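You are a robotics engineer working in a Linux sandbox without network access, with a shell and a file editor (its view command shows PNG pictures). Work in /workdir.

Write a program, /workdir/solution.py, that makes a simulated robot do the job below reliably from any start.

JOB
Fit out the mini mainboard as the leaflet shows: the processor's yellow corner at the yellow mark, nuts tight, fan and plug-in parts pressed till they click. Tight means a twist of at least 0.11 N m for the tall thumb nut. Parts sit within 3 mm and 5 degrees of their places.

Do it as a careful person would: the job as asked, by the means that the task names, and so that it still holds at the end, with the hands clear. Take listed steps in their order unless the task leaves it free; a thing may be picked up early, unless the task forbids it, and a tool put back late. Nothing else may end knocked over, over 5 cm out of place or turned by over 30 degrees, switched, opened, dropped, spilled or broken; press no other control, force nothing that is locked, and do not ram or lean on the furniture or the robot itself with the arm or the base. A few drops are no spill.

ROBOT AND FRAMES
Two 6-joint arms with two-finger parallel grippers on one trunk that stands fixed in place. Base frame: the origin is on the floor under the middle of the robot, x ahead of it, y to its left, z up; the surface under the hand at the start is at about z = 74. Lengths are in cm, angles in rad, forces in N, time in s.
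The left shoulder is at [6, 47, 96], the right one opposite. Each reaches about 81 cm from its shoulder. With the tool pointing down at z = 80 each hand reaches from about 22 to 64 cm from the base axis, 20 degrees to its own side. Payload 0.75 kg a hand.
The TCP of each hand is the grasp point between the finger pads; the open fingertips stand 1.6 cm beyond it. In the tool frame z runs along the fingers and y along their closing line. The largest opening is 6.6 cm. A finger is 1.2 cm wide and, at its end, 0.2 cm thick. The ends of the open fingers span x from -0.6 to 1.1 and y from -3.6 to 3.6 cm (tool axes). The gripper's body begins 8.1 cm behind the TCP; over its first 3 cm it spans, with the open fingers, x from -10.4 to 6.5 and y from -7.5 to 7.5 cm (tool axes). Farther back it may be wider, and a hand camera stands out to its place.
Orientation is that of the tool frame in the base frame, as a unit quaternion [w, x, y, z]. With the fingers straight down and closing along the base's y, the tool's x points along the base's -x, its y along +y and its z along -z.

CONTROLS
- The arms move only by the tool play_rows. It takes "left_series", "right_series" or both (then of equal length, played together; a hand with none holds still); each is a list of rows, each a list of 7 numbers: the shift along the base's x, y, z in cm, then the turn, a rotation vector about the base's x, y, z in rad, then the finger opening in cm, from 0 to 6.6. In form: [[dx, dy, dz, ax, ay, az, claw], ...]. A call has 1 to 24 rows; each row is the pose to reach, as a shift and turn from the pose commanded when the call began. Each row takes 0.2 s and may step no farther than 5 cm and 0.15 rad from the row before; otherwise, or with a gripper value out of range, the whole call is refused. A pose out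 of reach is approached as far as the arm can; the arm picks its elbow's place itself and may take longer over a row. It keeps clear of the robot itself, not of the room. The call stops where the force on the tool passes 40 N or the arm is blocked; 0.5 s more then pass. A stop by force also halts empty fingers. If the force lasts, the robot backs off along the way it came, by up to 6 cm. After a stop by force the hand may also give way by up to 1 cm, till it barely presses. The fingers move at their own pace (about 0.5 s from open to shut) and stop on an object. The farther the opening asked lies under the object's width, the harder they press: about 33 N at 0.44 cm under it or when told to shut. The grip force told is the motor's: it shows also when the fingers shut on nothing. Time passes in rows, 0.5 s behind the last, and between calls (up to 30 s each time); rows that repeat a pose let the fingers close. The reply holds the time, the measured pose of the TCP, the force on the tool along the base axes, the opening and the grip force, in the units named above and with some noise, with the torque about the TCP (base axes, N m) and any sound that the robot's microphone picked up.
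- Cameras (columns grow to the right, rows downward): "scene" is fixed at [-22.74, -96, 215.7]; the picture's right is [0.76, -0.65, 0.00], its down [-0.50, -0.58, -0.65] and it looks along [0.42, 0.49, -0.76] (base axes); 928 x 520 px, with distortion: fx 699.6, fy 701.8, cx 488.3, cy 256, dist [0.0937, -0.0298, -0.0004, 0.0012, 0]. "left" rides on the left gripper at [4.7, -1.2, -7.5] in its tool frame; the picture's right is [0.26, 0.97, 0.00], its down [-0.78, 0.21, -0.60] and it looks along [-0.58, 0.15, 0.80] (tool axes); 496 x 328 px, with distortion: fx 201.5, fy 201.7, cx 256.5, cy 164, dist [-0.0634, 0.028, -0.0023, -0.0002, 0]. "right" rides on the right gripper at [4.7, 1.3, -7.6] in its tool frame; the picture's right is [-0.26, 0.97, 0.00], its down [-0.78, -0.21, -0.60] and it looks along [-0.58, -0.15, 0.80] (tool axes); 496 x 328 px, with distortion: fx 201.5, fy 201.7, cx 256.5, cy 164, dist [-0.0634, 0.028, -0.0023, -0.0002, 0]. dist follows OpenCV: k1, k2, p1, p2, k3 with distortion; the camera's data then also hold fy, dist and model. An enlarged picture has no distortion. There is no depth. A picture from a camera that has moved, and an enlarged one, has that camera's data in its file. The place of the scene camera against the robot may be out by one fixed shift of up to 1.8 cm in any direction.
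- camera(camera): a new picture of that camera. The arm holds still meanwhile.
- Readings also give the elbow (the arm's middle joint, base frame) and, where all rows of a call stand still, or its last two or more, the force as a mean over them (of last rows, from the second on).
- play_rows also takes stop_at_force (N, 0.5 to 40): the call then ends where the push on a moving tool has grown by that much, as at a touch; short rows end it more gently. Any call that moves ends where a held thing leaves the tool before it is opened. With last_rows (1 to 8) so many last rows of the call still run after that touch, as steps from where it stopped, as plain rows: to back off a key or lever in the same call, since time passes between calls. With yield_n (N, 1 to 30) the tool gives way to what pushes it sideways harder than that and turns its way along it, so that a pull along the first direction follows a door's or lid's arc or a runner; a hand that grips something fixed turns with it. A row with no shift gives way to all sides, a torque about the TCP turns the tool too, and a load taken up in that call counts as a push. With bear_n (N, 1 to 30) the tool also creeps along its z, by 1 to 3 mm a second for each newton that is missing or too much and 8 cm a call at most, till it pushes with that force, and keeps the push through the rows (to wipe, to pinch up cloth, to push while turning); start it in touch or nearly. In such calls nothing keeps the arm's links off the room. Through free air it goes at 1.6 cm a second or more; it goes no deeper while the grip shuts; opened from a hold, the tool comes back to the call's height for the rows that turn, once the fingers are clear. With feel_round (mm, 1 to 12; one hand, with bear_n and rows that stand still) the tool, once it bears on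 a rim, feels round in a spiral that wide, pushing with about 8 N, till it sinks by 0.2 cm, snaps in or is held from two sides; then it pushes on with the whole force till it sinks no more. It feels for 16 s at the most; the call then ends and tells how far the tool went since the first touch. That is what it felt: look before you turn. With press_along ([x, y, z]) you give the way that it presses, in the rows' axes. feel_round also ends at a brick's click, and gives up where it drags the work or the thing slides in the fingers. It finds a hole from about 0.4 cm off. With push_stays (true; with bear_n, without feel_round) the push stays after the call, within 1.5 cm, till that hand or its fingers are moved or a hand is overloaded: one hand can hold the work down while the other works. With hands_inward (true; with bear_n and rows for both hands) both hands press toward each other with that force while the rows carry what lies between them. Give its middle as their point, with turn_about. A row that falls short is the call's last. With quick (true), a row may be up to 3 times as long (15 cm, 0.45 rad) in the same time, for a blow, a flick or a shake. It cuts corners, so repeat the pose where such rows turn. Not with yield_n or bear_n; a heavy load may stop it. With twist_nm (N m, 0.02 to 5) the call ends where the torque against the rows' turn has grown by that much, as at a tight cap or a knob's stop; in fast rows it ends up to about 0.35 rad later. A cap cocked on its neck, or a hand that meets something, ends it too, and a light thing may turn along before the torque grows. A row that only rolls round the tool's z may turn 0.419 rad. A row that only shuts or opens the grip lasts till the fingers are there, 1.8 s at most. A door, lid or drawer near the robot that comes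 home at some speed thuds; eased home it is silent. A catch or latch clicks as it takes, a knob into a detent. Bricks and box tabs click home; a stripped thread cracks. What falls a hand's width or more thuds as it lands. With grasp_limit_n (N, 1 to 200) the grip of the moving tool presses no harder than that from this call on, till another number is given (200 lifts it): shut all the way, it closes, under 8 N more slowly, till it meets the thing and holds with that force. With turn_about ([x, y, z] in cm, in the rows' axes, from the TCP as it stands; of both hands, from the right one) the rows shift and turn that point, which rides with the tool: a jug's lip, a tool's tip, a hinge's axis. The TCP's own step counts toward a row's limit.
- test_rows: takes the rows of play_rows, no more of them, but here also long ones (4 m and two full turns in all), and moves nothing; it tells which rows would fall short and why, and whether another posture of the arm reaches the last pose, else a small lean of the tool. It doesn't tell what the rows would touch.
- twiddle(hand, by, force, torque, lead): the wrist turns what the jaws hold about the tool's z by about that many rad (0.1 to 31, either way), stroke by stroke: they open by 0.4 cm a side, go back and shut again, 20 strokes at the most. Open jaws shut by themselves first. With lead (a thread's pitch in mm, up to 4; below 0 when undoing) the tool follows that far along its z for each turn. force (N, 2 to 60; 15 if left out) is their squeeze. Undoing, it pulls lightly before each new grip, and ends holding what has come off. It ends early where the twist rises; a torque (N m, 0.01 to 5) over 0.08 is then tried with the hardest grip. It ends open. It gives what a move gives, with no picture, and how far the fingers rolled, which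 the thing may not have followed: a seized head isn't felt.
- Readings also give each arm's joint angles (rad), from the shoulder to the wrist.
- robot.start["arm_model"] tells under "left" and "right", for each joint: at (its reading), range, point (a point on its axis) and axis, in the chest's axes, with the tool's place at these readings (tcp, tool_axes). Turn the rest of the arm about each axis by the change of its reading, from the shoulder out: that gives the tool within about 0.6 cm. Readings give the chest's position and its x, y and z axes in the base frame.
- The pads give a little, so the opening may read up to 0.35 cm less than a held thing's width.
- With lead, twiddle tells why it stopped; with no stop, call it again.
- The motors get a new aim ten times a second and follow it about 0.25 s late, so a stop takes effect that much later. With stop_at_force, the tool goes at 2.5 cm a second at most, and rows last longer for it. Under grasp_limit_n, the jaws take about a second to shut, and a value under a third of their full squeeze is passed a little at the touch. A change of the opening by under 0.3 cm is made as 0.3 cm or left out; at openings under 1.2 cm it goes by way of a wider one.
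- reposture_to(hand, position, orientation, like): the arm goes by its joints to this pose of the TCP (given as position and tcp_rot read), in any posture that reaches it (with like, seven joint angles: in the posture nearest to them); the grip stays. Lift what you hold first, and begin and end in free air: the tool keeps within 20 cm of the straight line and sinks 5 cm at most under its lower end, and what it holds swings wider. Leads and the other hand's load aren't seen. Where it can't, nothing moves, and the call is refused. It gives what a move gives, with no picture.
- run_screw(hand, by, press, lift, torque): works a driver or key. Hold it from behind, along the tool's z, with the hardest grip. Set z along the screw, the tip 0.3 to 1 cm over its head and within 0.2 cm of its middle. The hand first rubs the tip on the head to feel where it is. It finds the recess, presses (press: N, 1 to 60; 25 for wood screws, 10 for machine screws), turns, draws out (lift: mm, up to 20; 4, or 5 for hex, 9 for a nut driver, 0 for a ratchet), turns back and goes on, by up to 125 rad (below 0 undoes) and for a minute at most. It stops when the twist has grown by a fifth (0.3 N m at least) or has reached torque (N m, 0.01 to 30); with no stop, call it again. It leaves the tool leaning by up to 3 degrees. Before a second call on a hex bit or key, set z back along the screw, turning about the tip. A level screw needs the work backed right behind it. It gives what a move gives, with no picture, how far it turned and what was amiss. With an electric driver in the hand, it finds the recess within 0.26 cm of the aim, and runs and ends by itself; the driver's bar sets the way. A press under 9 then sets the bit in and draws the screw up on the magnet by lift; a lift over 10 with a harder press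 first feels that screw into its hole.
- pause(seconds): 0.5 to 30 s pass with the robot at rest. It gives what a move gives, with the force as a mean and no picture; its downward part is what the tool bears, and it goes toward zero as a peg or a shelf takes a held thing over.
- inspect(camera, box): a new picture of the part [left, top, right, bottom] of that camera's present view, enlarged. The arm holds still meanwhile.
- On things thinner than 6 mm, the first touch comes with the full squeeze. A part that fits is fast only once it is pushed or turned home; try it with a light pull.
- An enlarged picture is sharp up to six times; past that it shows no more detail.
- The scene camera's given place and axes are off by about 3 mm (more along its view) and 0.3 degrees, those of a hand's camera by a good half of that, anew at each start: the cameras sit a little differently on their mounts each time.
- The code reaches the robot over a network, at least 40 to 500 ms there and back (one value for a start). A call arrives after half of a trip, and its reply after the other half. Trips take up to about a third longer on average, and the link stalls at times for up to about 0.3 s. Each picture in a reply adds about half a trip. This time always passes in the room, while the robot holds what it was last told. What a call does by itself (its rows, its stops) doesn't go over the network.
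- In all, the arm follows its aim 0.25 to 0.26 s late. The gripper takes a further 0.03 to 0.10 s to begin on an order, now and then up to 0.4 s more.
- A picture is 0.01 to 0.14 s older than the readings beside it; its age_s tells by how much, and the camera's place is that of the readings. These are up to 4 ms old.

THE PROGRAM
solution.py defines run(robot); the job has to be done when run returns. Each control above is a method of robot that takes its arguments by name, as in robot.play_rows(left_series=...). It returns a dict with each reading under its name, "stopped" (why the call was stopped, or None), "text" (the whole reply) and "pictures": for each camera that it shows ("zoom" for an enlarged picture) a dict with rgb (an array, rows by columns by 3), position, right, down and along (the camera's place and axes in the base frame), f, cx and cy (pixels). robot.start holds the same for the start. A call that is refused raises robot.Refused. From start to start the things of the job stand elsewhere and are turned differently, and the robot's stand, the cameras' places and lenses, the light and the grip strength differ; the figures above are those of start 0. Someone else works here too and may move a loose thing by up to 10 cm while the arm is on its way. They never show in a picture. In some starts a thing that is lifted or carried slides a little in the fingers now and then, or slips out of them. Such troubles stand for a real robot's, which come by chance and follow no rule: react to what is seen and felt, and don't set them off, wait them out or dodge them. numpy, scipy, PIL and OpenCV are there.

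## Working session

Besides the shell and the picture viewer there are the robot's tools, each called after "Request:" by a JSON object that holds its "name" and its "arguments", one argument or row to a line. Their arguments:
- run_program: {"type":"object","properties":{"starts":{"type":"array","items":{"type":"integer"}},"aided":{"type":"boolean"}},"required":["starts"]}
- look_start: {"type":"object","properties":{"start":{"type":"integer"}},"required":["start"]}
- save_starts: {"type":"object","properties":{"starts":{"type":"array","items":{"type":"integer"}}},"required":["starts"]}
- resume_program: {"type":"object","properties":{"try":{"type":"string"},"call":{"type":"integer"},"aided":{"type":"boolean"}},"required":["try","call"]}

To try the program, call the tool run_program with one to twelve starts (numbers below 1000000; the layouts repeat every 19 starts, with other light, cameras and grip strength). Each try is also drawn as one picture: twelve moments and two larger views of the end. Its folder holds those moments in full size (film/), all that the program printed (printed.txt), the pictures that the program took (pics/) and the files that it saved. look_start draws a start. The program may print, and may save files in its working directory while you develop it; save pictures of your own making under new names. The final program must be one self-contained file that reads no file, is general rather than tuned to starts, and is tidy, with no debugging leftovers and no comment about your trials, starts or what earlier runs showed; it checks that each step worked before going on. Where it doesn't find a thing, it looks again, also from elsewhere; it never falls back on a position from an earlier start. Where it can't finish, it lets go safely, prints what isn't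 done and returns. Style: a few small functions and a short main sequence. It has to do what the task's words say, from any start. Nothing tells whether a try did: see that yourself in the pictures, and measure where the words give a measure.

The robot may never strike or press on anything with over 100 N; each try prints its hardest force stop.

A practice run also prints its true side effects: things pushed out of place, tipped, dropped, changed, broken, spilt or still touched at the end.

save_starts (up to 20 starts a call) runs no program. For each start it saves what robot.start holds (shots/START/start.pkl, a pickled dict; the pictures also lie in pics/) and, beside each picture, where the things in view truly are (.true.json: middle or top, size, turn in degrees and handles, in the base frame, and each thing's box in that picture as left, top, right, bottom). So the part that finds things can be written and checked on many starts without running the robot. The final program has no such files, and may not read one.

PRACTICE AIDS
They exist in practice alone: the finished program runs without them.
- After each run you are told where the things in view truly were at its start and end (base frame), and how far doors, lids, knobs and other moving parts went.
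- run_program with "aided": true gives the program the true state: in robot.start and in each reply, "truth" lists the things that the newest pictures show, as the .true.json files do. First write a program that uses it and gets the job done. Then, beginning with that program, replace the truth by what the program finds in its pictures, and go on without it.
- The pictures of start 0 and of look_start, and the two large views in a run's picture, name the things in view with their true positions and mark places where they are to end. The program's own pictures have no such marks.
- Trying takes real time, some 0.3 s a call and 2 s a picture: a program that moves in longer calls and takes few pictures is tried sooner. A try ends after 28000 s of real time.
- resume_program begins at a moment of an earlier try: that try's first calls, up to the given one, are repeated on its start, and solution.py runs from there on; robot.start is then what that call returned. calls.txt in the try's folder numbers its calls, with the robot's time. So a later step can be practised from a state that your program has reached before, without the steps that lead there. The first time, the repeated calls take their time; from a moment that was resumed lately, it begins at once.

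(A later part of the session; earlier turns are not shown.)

```bash
cd /workdir && cat src/1_geometry.py src/2_vision.py src/3_shapes.py
```

```text
import cv2
import numpy as np
from scipy.optimize import least_squares
from scipy.spatial import ConvexHull
from scipy.spatial.transform import Rotation

X, Y, Z = np.eye(3)


def unit(v):
    return v / (np.linalg.norm(v, axis=-1, keepdims=True) + 1e-12)


def pose(at=(0, 0, 0), turn=(0, 0, 0)):
    T = np.eye(4)
    T[:3, 3] = at
    T[:3, :3] = turn if np.ndim(turn) == 2 else Rotation.from_rotvec(turn).as_matrix()
    return T


def inv(T):
    return pose(-T[:3, 3] @ T[:3, :3], T[:3, :3].T)


def apply(T, points):
    return points @ T[:3, :3].T + T[:3, 3]


def offset(A, B):
    """Shift and turn that lead from pose A to pose B, in A's axes."""
    D = inv(A) @ B
    return np.r_[D[:3, 3], Rotation.from_matrix(D[:3, :3]).as_rotvec()]


def nudged(T, d):
    return T @ pose(d[:3], d[3:6])


class Solid:
    """A convex body. Its colour is relative to the bench; None marks one that only hides things."""

    def __init__(self, corners, colour=None, sides=None):
        self.corners = np.array(corners, float)
        self.colour, self.sides = colour, sides
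        hull = ConvexHull(self.corners)
        self.planes = np.unique(hull.equations.round(6), axis=0)
        edges = [(*np.delete(tri, k), i, j) for i, tri in enumerate(hull.simplices)
                 for k, j in enumerate(hull.neighbors[i])
                 if j > i and hull.equations[i, :3] @ hull.equations[j, :3] < 0.9999]
        a, b, i, j = np.array(edges).T
        self.ends = np.sort([a, b], axis=0).T
        self.faces = np.stack([hull.equations[i, :3], hull.equations[j, :3]], 1)
        self.middle = self.corners.mean(0)
        self.radius = np.linalg.norm(self.corners - self.middle, axis=1).max()


def prism(outline, z0, z1, *colours):
    return Solid([(x, y, z) for z in (z0, z1) for x, y in outline], *colours)


def box(x, y, half_x, half_y, z0, z1, *colours, cut=0):
    corner = [(half_x, half_y - cut), (half_x - cut, half_y)][:2 if cut else 1]
    return prism([(x + i * a, y + j * b) for a, b in corner for i in (-1, 1) for j in (-1, 1)], z0, z1, *colours)


def drum(x, y, radius, z0, z1, *colours, n=20):
    a = np.arange(n) * 2 * np.pi / n
    r = radius * 2 / (1 + np.cos(np.pi / n))
    return prism(np.c_[x + r * np.cos(a), y + r * np.sin(a)], z0, z1, *colours)


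def rim(x, y, half_x, half_y, wall, z0, z1, *colours):
    return [box(x + s * (half_x + wall / 2), y, wall / 2, half_y + wall, z0, z1, *colours) for s in (-1, 1)] + \
           [box(x, y + s * (half_y + wall / 2), half_x + wall, wall / 2, z0, z1, *colours) for s in (-1, 1)]


class View:
    """An undistorted picture with the pose of its camera."""

    def __init__(self, picture, T, white=(150, 150, 150)):
        self.rgb = picture['rgb'].astype(np.float32) / np.float32(white)
        self.f, self.centre = picture['f'], np.array([picture['cx'], picture['cy']]) - 0.5
        self.size = np.array(self.rgb.shape[1::-1])
        self.T = T
        self.covers = []

    def project(self, points):
        p = apply(inv(self.T), points)
        return p[..., :2] / np.maximum(p[..., 2:], 0.01) * self.f + self.centre

    def rays(self, pixels):
        return unit(np.c_[(pixels - self.centre) / self.f, np.ones(len(pixels))]) @ self.T[:3, :3].T

    def inside(self, pixels, margin=0):
        return ((pixels >= margin) & (pixels <= self.size - 1 - margin)).all(-1)

    def colours(self, pixels):
        return cv2.remap(self.rgb, pixels.astype(np.float32), None, cv2.INTER_LINEAR, borderMode=cv2.BORDER_REPLICATE)


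def trace(view, pixels, scene):
    """Distance, expected colour (nan if unknown) and surface normal along the pixels' rays."""
    rays = view.rays(pixels)
    far = np.full(len(rays), np.inf)
    colour, normal = np.full((len(rays), 3), np.nan), np.zeros((len(rays), 3))
    for solids, T in scene:
        eye, ways = apply(inv(T), view.T[:3, 3]), rays @ T[:3, :3]
        for solid in solids:
            to = solid.middle - eye
            near = np.flatnonzero((ways @ to) ** 2 > to @ to - solid.radius ** 2)
            if not len(near):
                continue
            slope = ways[near] @ solid.planes[:, :3].T
            t = -(solid.planes[:, :3] @ eye + solid.planes[:, 3]) / (slope + 1e-12)
            entry = np.where(slope < 0, t, -np.inf)
            face, first = entry.argmax(1), entry.max(1)
            hit = (first > 0) & (first < np.where(slope < 0, np.inf, t).min(1)) & (first < far[near])
            near, faces = near[hit], solid.planes[face[hit], :3] @ T[:3, :3].T
            far[near], normal[near] = first[hit], faces
            colour[near] = shade(solid, faces)
    return far, colour, normal


def shade(solid, normals):
    if solid.colour is None:
        return np.nan
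    top = np.clip(normals[:, 2:], 0, 1)
    side = 0.7 * np.array(solid.colour) if solid.sides is None else np.array(solid.sides)
    return np.where(top > 0.95, solid.colour, top * solid.colour + (1 - top) * side)


def outline(view, solids, T, around):
    """Points on the visible edges of a thing, their normals in the picture and the colours on both sides."""
    eye = apply(inv(T), view.T[:3, 3])
    rows = []
    for k, solid in enumerate(solids):
        a, b = solid.corners[solid.ends.T]
        facing = np.einsum('eij,ej->ei', solid.faces, eye - a) > 0
        sharp = (solid.faces[:, 0] * solid.faces[:, 1]).sum(1) < 0.6
        shown = np.flatnonzero((facing[:, 0] != facing[:, 1]) | facing.all(1) & sharp)
        step = 4 * np.linalg.norm(eye - solid.middle) / view.f
        count = np.ceil(np.linalg.norm(b - a, axis=1)[shown] / step).astype(int)
        edge = np.repeat(shown, count)
        part = np.concatenate([(np.arange(n) + 0.5) / n for n in count] + [[]])[:, None]
        rows.append(np.c_[a[edge] + part * (b - a)[edge], unit(b - a)[edge], edge * 0 + k, solid.ends[edge], part])
    rows = np.vstack(rows)
    rows = rows[view.inside(view.project(apply(T, rows[:, :3])), 4)]
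    points = apply(T, rows[:, :3])
    pixels = view.project(points)
    along = unit(view.project(apply(T, rows[:, :3] + 0.01 * rows[:, 3:6])) - pixels)
    across = along[:, ::-1] * (1, -1)
    probes = pixels + np.array([-0.1, 0.1, -1.5, 1.5])[:, None, None] * across
    far, colour, normal = trace(view, probes.reshape(-1, 2), [(solids, T), *around, *view.covers])
    far, colour, normal = far.reshape(4, -1), colour.reshape(4, -1, 3), normal.reshape(4, -1, 3)
    depth = np.linalg.norm(points - view.T[:3, 3], axis=1)
    seen = np.abs(far[:2] - depth).min(0) < 0.03
    seen &= far[:2].min(0) > depth - 0.03
    clean = (np.abs(colour[:2] - colour[2:]).max((0, 2)) < 0.08)
    keep = seen & clean & (np.linalg.norm(colour[3] - colour[2], axis=1) > 0.1)
    return rows[keep], pixels[keep], across[keep], colour[2][keep], colour[3][keep]


def edge_scores(view, pixels, across, before, after, reach):
    """How well the picture matches each expected colour step, at shifts of -reach..reach pixels."""
    shifts = np.arange(-reach - 3, reach + 3.1, 0.5)
    lines = pixels[:, None] + shifts[:, None] * across[:, None]
    aside = across[:, None, ::-1] * (1, -1)
    line = sum(view.colours(lines + s * aside) for s in (-1.2, 0, 1.2)) / 3
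    step = (after - before)[:, None]
    size = np.linalg.norm(step, axis=2)
    slope = ((line[:, 8:-4] - line[:, 4:-8]) * step).sum(2) / size
    miss = mismatch(line[:, 1:-11], before[:, None]) + mismatch(line[:, 11:-1], after[:, None])
    strength = np.maximum(slope, 0) / (0.3 * size + 0.05)
    return strength / (1 + strength) * 2 / (1 + miss) * view.inside(lines[:, 6:-6], 2), slope


def mismatch(seen, expected):
    """Squared colour distance that forgives brightness more than hue."""
    d = np.log((seen + 0.15) / (expected + 0.15))
    light = d.mean(-1)
    return (light / 0.55) ** 2 + (((d - light[..., None]) / 0.35) ** 2).sum(-1)


def motion(view, T, points, across):
    """Pixels across each edge per unit of the thing's own shift and turn."""
    here = view.project(apply(T, points))
    return np.stack([((view.project(apply(nudged(T, d), points)) - here) * across).sum(1)
                     for d in np.eye(6) * 1e-4], 1) * 1e4


def peaks(score, slope, reach):
    """Sub-pixel places of the edges along each line, with their scores."""
    left, mid, right = slope[:, :-2], slope[:, 1:-1], slope[:, 2:]
    top = (mid > left) & (mid >= right)
    place = np.arange(-reach + 0.5, reach, 0.5) + 0.25 * (right - left) / np.where(top, 2 * mid - left - right, 1)
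    return np.where(top, place, 0), np.where(top, score[:, 1:-1], 0)


def fit(solids, start, spread, views, around=(), rounds=3):
    """Fits a thing's pose to its edges. `spread` (6 x n) spans the doubt about `start`, in its own axes.

    Gives the pose, the share of edge points that were found and the doubt that is left."""
    spread = np.diag(spread) if np.ndim(spread) == 1 else spread
    n = spread.shape[1]
    state, doubt, share = np.zeros(n), np.eye(n), 0
    chance = np.random.default_rng(0)
    for turn in range(rounds):
        T = nudged(start, spread @ state)
        edges = [(view, *outline(view, solids or view.shape, T, around)) for view in views]
        edges = [e for e in edges if len(e[1])]
        if sum(len(e[1]) for e in edges) < 12:
            return T, 0, np.eye(n)
        J = np.vstack([motion(view, T, rows[:, :3], across) for view, rows, _, across, *_ in edges]) @ spread
        width = 0.35 ** turn
        reach = int(np.clip(3 * width * np.percentile(np.linalg.norm(J, axis=1), 80), 4, 60))
        score, slope = map(np.vstack, zip(*[edge_scores(e[0], *e[2:], reach) for e in edges]))
        move = search(score, J, state, width, reach, chance) if turn < rounds - 1 else np.zeros(n)
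        place, worth = peaks(score, slope, reach)
        for tolerance in (2, 1.5, 1, 1, 0.7, 0.7):
            miss = place - (J @ move)[:, None]
            weight = worth / (1 + (miss / tolerance) ** 2) ** 2
            best = np.arange(len(J)), weight.argmax(1)
            weight, miss = weight[best], miss[best]
            trust = 4 / np.sqrt(1 + len(J) / 10)
            doubt = np.linalg.inv(trust * J.T @ (J * weight[:, None]) + np.eye(n))
            move = move + doubt @ (trust * J.T @ (weight * miss) - state - move)
        state = state + move
        share = np.mean((np.abs(miss) < 1.2) & (worth[best] > 0.25))
    return nudged(start, spread @ state), share, doubt


def search(score, J, state, width, reach, chance):
    """The move that lays most edge points on matching steps, by ever narrower random sampling."""
    some = chance.permutation(len(J))[:300]
    score, J = score[some], J[some]
    score = cv2.dilate(score.astype(np.float32), np.ones((1, 3)))
    moves = chance.normal(size=(1500, len(state))) * width
    moves[0] = 0
    for blur in (reach / 6, reach / 12, reach / 24, 0.3):
        soft = cv2.GaussianBlur(score, (0, 1), 2 * max(blur, 0.3), borderType=cv2.BORDER_CONSTANT)
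        columns = np.clip(np.rint((moves @ J.T + reach) * 2).astype(int), 0, score.shape[1] - 1)
        worth = soft[np.arange(len(J)), columns].mean(1)
        worth *= 1 - 0.008 * ((state + moves) ** 2).sum(1)
        elite = moves[np.argsort(-worth)[:30]]
        narrow = np.linalg.cholesky(np.linalg.inv(J.T @ J / len(J) / max(blur, 0.5) ** 2 + np.eye(len(state)) * 4 / width ** 2))
        moves = np.vstack([elite, np.repeat(elite, 30, 0) + chance.normal(size=(900, len(state))) @ narrow.T])
    return elite[0]
TABLE = 74.0
GREEN, WHITE, DARK, BLACK = (.41, .6, .47), (1.42, 1.39, 1.37), (.44, .45, .46), (.2, .2, .2)
YELLOW, WOOD, METAL, DULL = (1.5, 1.35, .6), (1., .76, .52), (1.15, 1.13, 1.1), (.62, .62, .62)
CORNERS = [(-1, -1), (-1, 1), (1, 1), (1, -1)]
SOCKET = np.array([-2.2, 1.2])
STUDS = [SOCKET + 3.75 * np.array(corner) for corner in CORNERS]
SLOTS = (5., 7.3)


def mark(x, y, leg, z):
    return prism([(x, y), (x + leg, y), (x, y + leg)], z, z + .005, YELLOW)


def board_shape():
    z, mirror = 1.06, (.22, .37, .29)
    shape = [box(0, 0, 9.3, 9.3, 0, .3, DARK, (.28, .28, .28), cut=.4), box(0, 0, 8.5, 8.5, .9, z, GREEN, cut=.1),
             mark(-5.3, -1.15, .92, z), box(5.9, -7.76, 1.5, .45, z, 2.14, WHITE, DULL),
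             box(*SOCKET, 1.92, 1.92, z, 1.2, WHITE), box(*SOCKET, 1.75, 1.75, z, 1.21, (1.05, .88, .46)),
             *rim(*SOCKET, 1.92, 1.92, .2, z, 1.41, WHITE, DULL), box(2.6, -6.2, 1.55, 1.55, z, 1.44, WHITE, DULL),
             box(-7.2, 1.2, 1.04, 1.64, z, 1.44, (.35, .35, .36), BLACK),
             box(-3.6, -6.2, 4.24, 1.34, z, 1.44, (.35, .35, .36), BLACK)]
    for x in SLOTS:
        shape += [box(x, .8, .28, 6.75, z, 1.7, (.24, .24, .24), (.13, .13, .13))]
        shape += [box(x, .8 + end, .36, .24, z, 2., WHITE, DULL) for end in (-7, 7)]
    for x, half, top in (-6.6, .78, 2.45), (-4.5, .73, 2.53), (-2.4, .78, 1.75), (-.2, .73, 2.53), (2, .58, 2.03):
        shape += [box(x, 7.65, half, .85, z, top, METAL, mirror)]
    shape += [drum(-4.4 + .8 * k, 5.8, .27, z, 1.87, METAL, mirror, n=10) for k in range(6)]
    shape += [drum(8 * i, 8 * j, .24, z, 1.25, METAL, n=10) for i, j in CORNERS]
    return shape + [drum(*stud, .2, z, 3.85, METAL, DULL, n=10) for stud in STUDS]


def cooler_shape():
    shape = [box(0, 0, 2.68, 2.58, 0, .7, (.3, .3, .3), DULL)]
    shape += [box(x, 0, .07, 2.58, .7, 2.72, METAL, (.5, .5, .5)) for x in np.linspace(-2.61, 2.61, 14)]
    for i, j in CORNERS:
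        x, y = (i + j) / 2, (i - j) / 2
        shape += [box(2.645 * x, 2.645 * y, .087 + 1.3 * abs(y), .087 + 1.3 * abs(x), 2.4, 3.02, METAL, DULL),
                  drum(3.75 * i, 3.75 * j, .69, .46, .62, METAL, DULL),
                  drum(3.75 * i, 3.75 * j, .25, .62, .625, (.4, .4, .4), n=12),
                  prism([(i * (a + s), j * (a - s)) for a in (2, 3.45) for s in (-.34, .34)], .46, .619, METAL, DULL)]
    return shape


def finger_shape(width, grow=0, colour=(.18, .18, .18)):
    """Both fingers in the tool frame; `grow` thickens them."""
    levels = [(1.44 + grow, .5, 0, .18), (-3.7, 1.9, .48, 2.45), (-4.5, 2.7, .72, 2.64), (-5.25, 2.75, .72, 2.64),
              (-7.4, 1.8, .95, 2.6)]
    rings = [[(i * (half + grow), y + width / 2, z) for i in (-1, 1) for y in (inner - grow, outer + grow)]
             for z, half, inner, outer in levels]
    return [Solid(apply(FINGERS, np.vstack(part) * (1, side, 1)), shade, shade)
            for part, shade in ((rings[:2], colour), (rings[1:], None)) for side in (-1, 1)]


FINGERS = pose((.27, 0, .2), Y * .063)
BENCH = ([box(0, 0, 300, 300, -1, 0, (1, 1, 1))], pose(Z * TABLE))
BOARD = board_shape()
SHAPES = {
    'processor': [box(0, 0, 1.88, 1.88, 0, .14, GREEN), box(0, 0, 1.58, 1.58, .14, .58, METAL, (.5, .62, .52), cut=.1),
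                  mark(-1.42, -1.42, 1.28, .58)],
    'heat sink': [box(0, 0, 1.3, 1.3, 0, .45, (.3, .2, .05), (.68, .54, .2))]
    + [box(x, 0, .065, 1.3, .45, 1.7, (.95, .76, .3), (.55, .42, .15)) for x in np.linspace(-1.235, 1.235, 8)],
    'drive': [box(0, 0, 4, 1.1, 0, .3, (.22, .33, .27)), box(0, 0, 3.7, 1.1, .3, .55, (.1, .18, .4), (.17, .3, .6))]
    + [box(0, y, 3.7, .06, .55, 1.2, (.35, .55, 1.), (.17, .3, .6)) for y in np.linspace(-1.04, 1.04, 6)],
    'radio': [box(0, 0, .8, 1.4, 0, .6, (.66, .5, .9), (.38, .29, .52)),
              box(0, 0, .7, 1.1, .6, 1.25, (.66, .5, .9), (.38, .29, .52)), box(0, 0, .5, .81, 1.25, 1.255, (1.28,) * 3)],
    'spacer': [drum(0, 0, .6, 0, 1.2, (1.46, .85, .43), (.72, .42, .24)),
               drum(0, 0, .235, -.005, 1.205, (.47, .19, .06), (.47, .19, .06), n=12)],
    'cooler': cooler_shape(),
    'nut': [drum(0, 0, .54, 0, 2.1, (.27, .27, .29), BLACK), drum(0, 0, .99, 2.1, 3.3, (.33, .34, .38), BLACK)],
    'fan': [box(0, 0, 2.5, 2.5, 0, 1.18, (.32, .31, .32), BLACK, cut=.26), drum(0, 0, 2.3, 1.18, 1.185),
            drum(0, 0, .85, 1.18, 1.2, (1.2, 1.2, 1.2))],
    'memory': [box(0, 0, .08, 6.65, 0, .6, (1., .8, .4)), box(0, 0, .35, 6.65, .6, 3.3, (1.09, .31, .37), (.56, .17, .16))],
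}
```

```bash
cd /workdir && cat src/4_hand.py src/5_calibrate.py devkit.py ecal.py ekit.py
```

```text
SHOULDERS = {'left': np.array([6, 47, 96.]), 'right': np.array([6, -47, 96.])}
UPPER_ARM, FOREARM, WRIST = np.array([5.955, 0, 30]), 30, 19.98
OPEN = 6.6


def spin(axis, angle):
    return Rotation.from_rotvec(np.multiply.outer(angle, axis)).as_matrix()


def forward(side, q):
    """Tool pose for six joint angles."""
    R = spin(Z, q[0]) @ spin(Y, q[1])
    elbow = SHOULDERS[side] + R @ UPPER_ARM
    R = R @ spin(Y, q[2] - np.pi / 2)
    tool = R @ spin(X, q[3]) @ spin(Y, q[4]) @ spin(X, q[5]) @ spin(Y, np.pi / 2)
    return pose(elbow + FOREARM * R[:, 0] + WRIST * tool[:, 2], tool)


def inverse(side, T):
    """Joint angles for one or many tool poses."""
    x, y, z = (T[..., :3, 3] - WRIST * T[..., :3, 2] - SHOULDERS[side]).T
    out, upper, crook = np.hypot(x, y), np.linalg.norm(UPPER_ARM), np.arctan2(UPPER_ARM[0], UPPER_ARM[2])
    bend = np.arccos(np.clip((out ** 2 + z ** 2 - upper ** 2 - FOREARM ** 2) / (2 * upper * FOREARM), -1, 1))
    swing = np.arctan2(y, x)
    lift = np.arctan2(out, z) - np.arctan2(FOREARM * np.sin(bend), upper + FOREARM * np.cos(bend)) - crook
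    M = spin(Y, np.pi / 2 - lift - bend - crook) @ spin(Z, -swing) @ T[..., :3, :3] @ spin(Y, -np.pi / 2)
    return np.stack([swing, lift, bend + crook, np.arctan2(M[..., 1, 0], -M[..., 2, 0]),
                     np.arccos(np.clip(M[..., 0, 0], -1, 1)), np.arctan2(M[..., 0, 1], M[..., 0, 2])], -1)


def lag(q, way):
    """How far the soft joints rest behind their command, after moving in the given directions."""
    load, lean = np.sin(q[1] + .196), np.cos(q[1] + q[2] + q[4] - np.pi / 2)
    return (way * (5, 6.3 + 10.4 * load, 8, 3, 1.7, 5) - np.array([0, 7.1 + 19.6 * load, 10, 0, 6 * lean, 0])) / 1000


def upright(at, yaw=0., lean=0.):
    """A tool pose that points down and leans towards the direction `yaw`."""
    return pose(at, spin(Z, yaw) @ spin(Y, np.pi - lean))


def shifted(T, by):
    return pose(by) @ T


def camera_pose(picture):
    axes = np.array([picture['right'], picture['down'], picture['along']]).T
    return pose(picture['position'], Rotation.from_matrix(axes).as_matrix())


class Hand:
    """One arm with its gripper and camera. Poses are true ones; `offsets` leads from the motors' readings to them."""

    def __init__(self, robot, side):
        self.robot, self.side = robot, side
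        self.offsets, self.opening, self.white = np.zeros(6), OPEN, np.array([150., 150., 150.])
        self.note(robot.start)
        self.lens = robot.start['pictures'][side]
        self.given_mount = self.mount = inv(self.read) @ camera_pose(self.lens)
        self.aim, self.wanted = self.read, self.q

    def note(self, reply):
        w, x, y, z = reply[self.side + '_tcp_rot']
        self.read = pose(reply[self.side + '_position'], Rotation.from_quat([x, y, z, w]).as_matrix())
        self.q = inverse(self.side, self.read)
        self.width, self.reply = reply[self.side + '_width'], reply
        self.force = np.array(reply.get(self.side + '_mean force', reply[self.side + '_force']))

    def true(self, q):
        return forward(self.side, q + self.offsets)

    def joints(self, T):
        return inverse(self.side, T) - self.offsets

    @property
    def pose(self):
        return self.true(self.q)

    def play(self, path, **how):
        """Follows joint angles, one set a row, and makes up for the joints' lag. Tells whether it was stopped."""
        behind = [self.q, self.q, *path]
        aims = [forward(self.side, q + lag(q, np.clip((q - old) / .003, -1, 1))) for q, old in zip(path, behind)]
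        rows = []
        for old, new in zip([self.aim, *aims], aims):
            d = offset(old, new)
            n = int(max(np.linalg.norm(d[:3]) / 4.8, np.linalg.norm(d[3:]) / .145)) + 1
            rows += [nudged(old, d * k / n) for k in range(1, n + 1)]
        self.wanted = path[-1]
        return any(self.send(rows[first:first + 24], **how) for first in range(0, len(rows), 24))

    def send(self, aims, **how):
        rows = [[*(T[:3, 3] - self.aim[:3, 3]), *Rotation.from_matrix(T[:3, :3] @ self.aim[:3, :3].T).as_rotvec(),
                 self.opening] for T in aims]
        self.note(self.robot.play_rows(**{self.side + '_series': np.round(rows, 5).tolist()}, **how))
        if not self.reply['stopped']:
            self.aim = aims[-1]
            return False
        d = offset(self.aim, aims[-1])
        part = offset(self.aim, self.read)[:3] @ d[:3] / (d[:3] @ d[:3] + 1e-9)
        self.aim = nudged(self.aim, d * part) if "row's line" in self.reply['text'] else self.read
        self.wanted = self.q
        return True

    def go(self, T, step=2.5, **how):
        """Moves the tool along a straight line."""
        start = self.true(self.wanted)
        d = offset(start, T)
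        n = int(max(np.linalg.norm(d[:3]) / step, np.linalg.norm(d[3:]) / .09)) + 1
        return self.play([self.joints(nudged(start, d * k / n)) for k in range(1, n + 1)], **how)

    def swing(self, T):
        """Moves by the joints; afterwards the commanded pose is known exactly."""
        self.wanted = self.joints(T)
        self.aim = forward(self.side, self.wanted + lag(self.wanted, np.sign(self.wanted - self.q)))
        x, y, z, w = Rotation.from_matrix(self.aim[:3, :3]).as_quat()
        like = np.insert(self.wanted * ((-1, 1, 1, -1, 1, -1) if self.side == 'left' else 1), 2, 0)
        self.note(self.robot.reposture_to(hand=self.side, position=self.aim[:3, 3].tolist(), orientation=[w, x, y, z],
                                          like=like.tolist()))

    def grip(self, opening, **how):
        self.opening = float(np.clip(opening, 0, OPEN))
        self.send([self.aim] * 3, **how)

    def look(self, points=None):
        """A view from the hand's camera, enlarged to frame the given points."""
        size = np.array(self.lens['rgb'].shape[1::-1])
        low, high = size * 0, size
        if points is not None:
            p = apply(inv(self.pose @ self.mount), points)
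            p = np.clip(p[:, :2] / np.maximum(p[:, 2:], .1), -1.3, 1.3)
            square = (p ** 2).sum(1, keepdims=True)
            p = p * (1 + self.lens['dist'][0] * square + self.lens['dist'][1] * square ** 2)
            p = p * self.lens['f'] + (self.lens['cx'], self.lens['cy'])
            span = size * np.clip((np.ptp(p, axis=0) / size).max() * 1.1, 1 / 6, 1)
            low = np.clip((p.min(0) + p.max(0) - span) / 2, 0, size - span)
            high = low + span
        picture = self.robot.inspect(camera=self.side, box=[int(v) for v in (*low, *high)])['pictures']['zoom']
        self.q = inverse(self.side, camera_pose(picture) @ inv(self.given_mount))
        view = View(picture, self.pose @ self.mount, self.white)
        view.q, view.covers = self.q, [(finger_shape(self.width, .06, None), self.pose)]
        return view


def bench_grey(rgb):
    pixels = rgb.reshape(-1, 3).astype(float)
    grey = (np.ptp(pixels, axis=1) < .22 * pixels.max(1)) & (pixels.max(1) > 80) & (pixels.max(1) < 215)
    return np.median(pixels[grey], 0)


def fit_mount(hand):
    """Finds the camera's true place on the gripper from the fingers, at three openings."""
    views, sky = [], ([box(0, 0, 900, 900, 30, 31, (1, 1, 1), (1, 1, 1))], np.eye(4))
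    for opening in (1.5, 4, OPEN):
        hand.grip(opening)
        view = hand.look(apply(hand.pose, np.array([[0, y, z] for y in (-4.2, 4.2) for z in (-2.5, 2.5)])))
        view.T, view.covers, view.shape = hand.given_mount, [], finger_shape(hand.width)
        views.append(view)
    T, share, _ = fit(None, np.eye(4), np.array([.2, .2, .2, .004, .004, .004]), views, [sky], rounds=4)
    hand.mount = inv(T) @ hand.given_mount
    return share


def fit_offsets(hands, sightings, board):
    """Finds the joint offsets of the arms and the board's pose that explain all sightings of the board."""
    def place(x):
        return nudged(board, np.r_[x[0], x[1], 0, 0, 0, x[2]])

    def misfit(x):
        rows = [x[:3] / (5, 5, .2), x[3:] / .04]
        for hand, q, seen in sightings:
            tool = forward(hand.side, q + x[3:].reshape(-1, 6)[hands.index(hand)])
            rows.append(offset(tool, place(x) @ inv(seen)) / (.06, .06, .06, .004, .004, .004))
        return np.concatenate(rows)

    x = least_squares(misfit, np.zeros(3 + 6 * len(hands)), loss='soft_l1', f_scale=3).x
    for hand, offsets in zip(hands, x[3:].reshape(-1, 6)):
        hand.offsets = offsets
    return place(x), misfit(x)[3 + 6 * len(hands):].reshape(-1, 6)


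import pickle as _pk, sys as _sys, time as _time, os as _os, re as _re
np.set_printoptions(suppress=True, linewidth=200, precision=2)
NAMES = {'green mainboard': 'board', 'processor': 'processor', 'low cooler': 'cooler', 'orange spacer': 'spacer', 'tall thumb nut': 'nut',
         'red memory module': 'memory', 'small fan': 'fan', 'blue drive': 'drive', 'gold heat sink': 'heat sink', 'purple radio module': 'radio'}
class Proxy:
    def __init__(s, robot, n=0):
        s.r, s.n, s.start, s.Refused, s.truth, s.log = robot, n, robot.start, robot.Refused, robot.start.get('truth'), []
    def __getattr__(s, name):
        f = getattr(s.r, name)
        def call(**kw):
            r = f(**kw); s.n += 1
            if r.get('truth'): s.truth = r['truth']
            s.log.append((s.n, name, kw, {k: v for k, v in r.items() if k != 'pictures'}))
            return r
        return call
def extra(reply):
    return ' | '.join(l for l in reply['text'].split('\n') if not _re.match(r'(left_|right_|chest |time)', l) and l.strip())[:400]
def true_pose(t):
    return pose([*t['centre'][:2], t['foot_top_z'][0]], Z * np.radians(t['yaw']))
def truth_of(robot, kind):
    return [t for t in robot.truth if NAMES[t['name']] == kind]
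def draw(view, solids, T, around=(), s=1, im=None, col=(255, 0, 255)):
    if im is None: im = cv2.resize(np.clip(view.rgb * 150, 0, 255).astype('uint8'), None, fx=s, fy=s, interpolation=cv2.INTER_CUBIC)
    rows, px, ac, a, b = outline(view, solids, T, around)
    for p in (px + .5) * s - .5: cv2.circle(im, (int(p[0] * 16), int(p[1] * 16)), 10, col, -1, cv2.LINE_AA, 4)
    return im
def save(ims, name='tmp/a.png', n=3):
    h = max(i.shape[0] for i in ims); w = max(i.shape[1] for i in ims)
    ims = [np.pad(i, ((0, h - i.shape[0]), (0, w - i.shape[1]), (0, 0))) for i in ims]
    while len(ims) % n: ims.append(ims[0] * 0)
    cv2.imwrite(name, np.vstack([np.hstack(ims[i:i + n]) for i in range(0, len(ims), n)])[..., ::-1])
def raw(view): return np.clip(view.rgb * 150, 0, 255).astype('uint8')
class _P(_pk.Pickler):
    def persistent_id(s, o):
        if isinstance(o, Proxy): return 'robot'
        if isinstance(o, type) and globals().get(o.__name__) is o and o.__module__ == Proxy.__module__: return o.__name__
class _U(_pk.Unpickler):
    robot = None
    def persistent_load(s, i): return s.robot if i == 'robot' else globals()[i]
def dump(o, name):
    with open(name, 'wb') as f: _P(f).dump(o)
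def undump(name, robot=None):
    u = _U(open(name, 'rb')); u.robot = robot; return u.load()
def spread_about(T, pivot, shift, turn):
    """doubt of a thing at T when the viewer is shifted/turned about pivot"""
    A = inv(T) @ pivot; R = A[:3, :3]; S = np.zeros((6, 6))
    S[:3, :3] = R * shift; S[3:, 3:] = R * turn; S[:3, 3:] = np.cross(A[:3, 3], R.T).T * turn
    return S
def corners(solids, T): return apply(T, np.vstack([s.corners for s in solids]))
def aimed(hand, target, yaw, lean, dist):
    T = upright((0, 0, 0), yaw, lean); eye = T @ hand.mount
    look = unit(eye[:3, 2] - .3 * eye[:3, 1])
    return shifted(T, target - look * dist - eye[:3, 3])
def calibrate(robot):
    hands = [Hand(robot, s) for s in ('left', 'right')]
    board = true_pose(truth_of(robot, 'board')[0]); sightings = []
    park = {h: upright([36, 34 * np.sign(SHOULDERS[h.side][1]), 92]) for h in hands}
    for h in hands: h.swing(park[h])
    for h in hands:
        h.white = bench_grey(h.look().rgb * h.white); sh = fit_mount(h); print(h.side, 'white', h.white, 'fingers', round(sh, 2), offset(h.given_mount, h.mount) * [1, 1, 1, 57, 57, 57])
        az = np.arctan2(*(board[:3, 3] - SHOULDERS[h.side])[1::-1]); first = True
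        for dyaw, lean, dist in ((0, .2, 27), (.7, .1, 24), (-.7, .1, 24), (-.5, .3, 20), (.4, .3, 20), (0, 0, 19), (1.3, -.1, 21), (-1.3, -.1, 21)):
            T = aimed(h, board[:3, 3] + Z, az + dyaw, lean, dist)
            T[2, 3] = max(T[2, 3], 83)
            while h.joints(T)[1] > 1.05: T = shifted(T, [-np.cos(az), -np.sin(az), 0])
            h.swing(T); v = h.look(corners(BOARD[:1], board))
            n = len([s for s in sightings if s[0] is h])
            B, sh, _ = fit(BOARD, board, spread_about(board, h.pose, *((.9, .05), (.4, .02))[n > 1]), [v], [(BENCH[0], board)], rounds=6)
            if sh > .5: sightings.append((h, v.q, inv(h.pose) @ B))
            board, res = fit_offsets(hands, sightings, board); print(round(sh, 2), end=' ')
        h.swing(park[h])
    print('\nboard', board[:3, 3], [np.degrees(h.offsets) for h in hands]); print(np.sqrt((res ** 2).mean(0)) * [.6, .6, .6, 4, 4, 4], 'mm mrad')
    return hands, board, park, sightings
IMS = []
def settle(h, T, tol=.08, tries=5, back=.8):
    bias = np.zeros(3)
    for k in range(tries):
        h.go(shifted(T, bias), .5); e = h.pose[:3, 3] - T[:3, 3]
        if np.abs(e).max() < tol or k == tries - 1: break
        bias = bias - e * .5; h.go(shifted(T, bias + Z * back))
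    return e, k
def grasp(yaw, lean, low, top):
    """tool pose in the part's frame"""
    F = upright((0, 0, 0), yaw, lean); tip = low + .5 * abs(np.sin(lean))
    at = np.r_[F[:2, 2] / np.cos(lean) * (top - tip) / 2, tip]
    return shifted(F, at - F[:3, 2] * 1.44) @ inv(FINGERS)
def reachable(h, T):
    q = h.joints(T); return q[1] < 1.15 and q[2] > .35 and abs(q[3]) < 2.5 and .2 < q[4] < 2.1 and abs(q[5]) < 2.95
def choose(h, poses, yaws, low, top, leans=(0, .15, .3, .45, .6)):
    best = None
    for lean in leans:
        for sg in (1, -1):
            for yaw in yaws:
                G = grasp(yaw, lean * sg, low, top)
                if all(reachable(h, P @ G) and reachable(h, shifted(P @ G, Z * 5)) for P in poses):
                    c = lean + .02 * sum(abs(h.joints(P @ G)[5]) for P in poses)
                    if best is None or c < best[0]: best = c, G, yaw, lean * sg
    print('grasp', best[2:]); return best[1]
def sight(h, shape, T, spread, around=(), rounds=4, frame=None, covers=(), show=True):
    v = h.look(corners(shape, T) if frame is None else frame); v.covers += covers
    if callable(spread): spread = spread()
    T2, sh, doubt = fit(shape, T, spread, [v], around, rounds)
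    if show: IMS.append(draw(v, shape, T2, around))
    return T2, sh
def hide(shape, grow=1.04): return [Solid(s.middle + (s.corners - s.middle) * grow) for s in shape]
def pick(h, kind, P, G, opening, limit=200):
    S = SHAPES[kind]; h.opening = opening
    h.swing(shifted(P @ G, Z * 9)); h.grip(min(opening + 2, OPEN)); h.go(shifted(P @ G, Z * 3))
    P2, sh = sight(h, S, P, np.array([.4, .4, .05, .003, .003, .03]), [BENCH], 5); print('seen', round(sh, 2), offset(P, P2) * [1, 1, 1, 57, 57, 57])
    if kind in ('spacer', 'nut'): P2 = pose(P2[:3, 3], P[:3, :3])
    h.grip(opening); h.go(shifted(P2 @ G, Z * 1.5), 1); print('settle', settle(h, P2 @ G))
    h.grip(0, grasp_limit_n=limit); held = inv(h.pose) @ P2; print('width', h.width, h.reply[h.side + '_grasp_force'])
    h.go(shifted(P2 @ G, Z * 6), 1.5)
    return measure(h, kind, held, [BENCH])
def measure(h, kind, held, around, spread=(.12, .1, .1, .02, .04, .02)):
    S = SHAPES[kind]; v = h.look(corners(S, h.pose @ held)); P = h.pose @ held
    A = pose((0, 0, 1), np.eye(3)); R = inv(held)[:3, :3]; M = np.zeros((6, 6)); M[:3, :3] = R; M[3:, 3:] = R
    M[:3, 3:] = np.cross(apply(inv(held), Z * 1.2), R.T).T
    P2, sh, _ = fit(S, P, M * spread, [v], around, 4); IMS.append(draw(v, S, P2, around))
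    new = inv(h.pose) @ P2; print('held', round(sh, 2), 'moved', (new[:3, 3] - held[:3, 3]), Rotation.from_matrix(new[:3, :3] @ held[:3, :3].T).as_rotvec() * 57)
    return new
def board_near(h, board, spot, held=(), placed=()):
    frame = apply(board, spot + np.array([[i * 4.5, j * 4.5, 0] for i, j in CORNERS]))
    B, sh = sight(h, BOARD, board, lambda: spread_about(board, h.pose, .15, .006), [(BENCH[0], board), *placed], 4, frame, list(held))
    print('board', round(sh, 2), apply(inv(board) @ B, spot) - spot, offset(board, B)[3:] * 57); return B
def where(h, held, goal): return offset(goal, h.pose @ held) * [10, 10, 10, 57, 57, 57]
```

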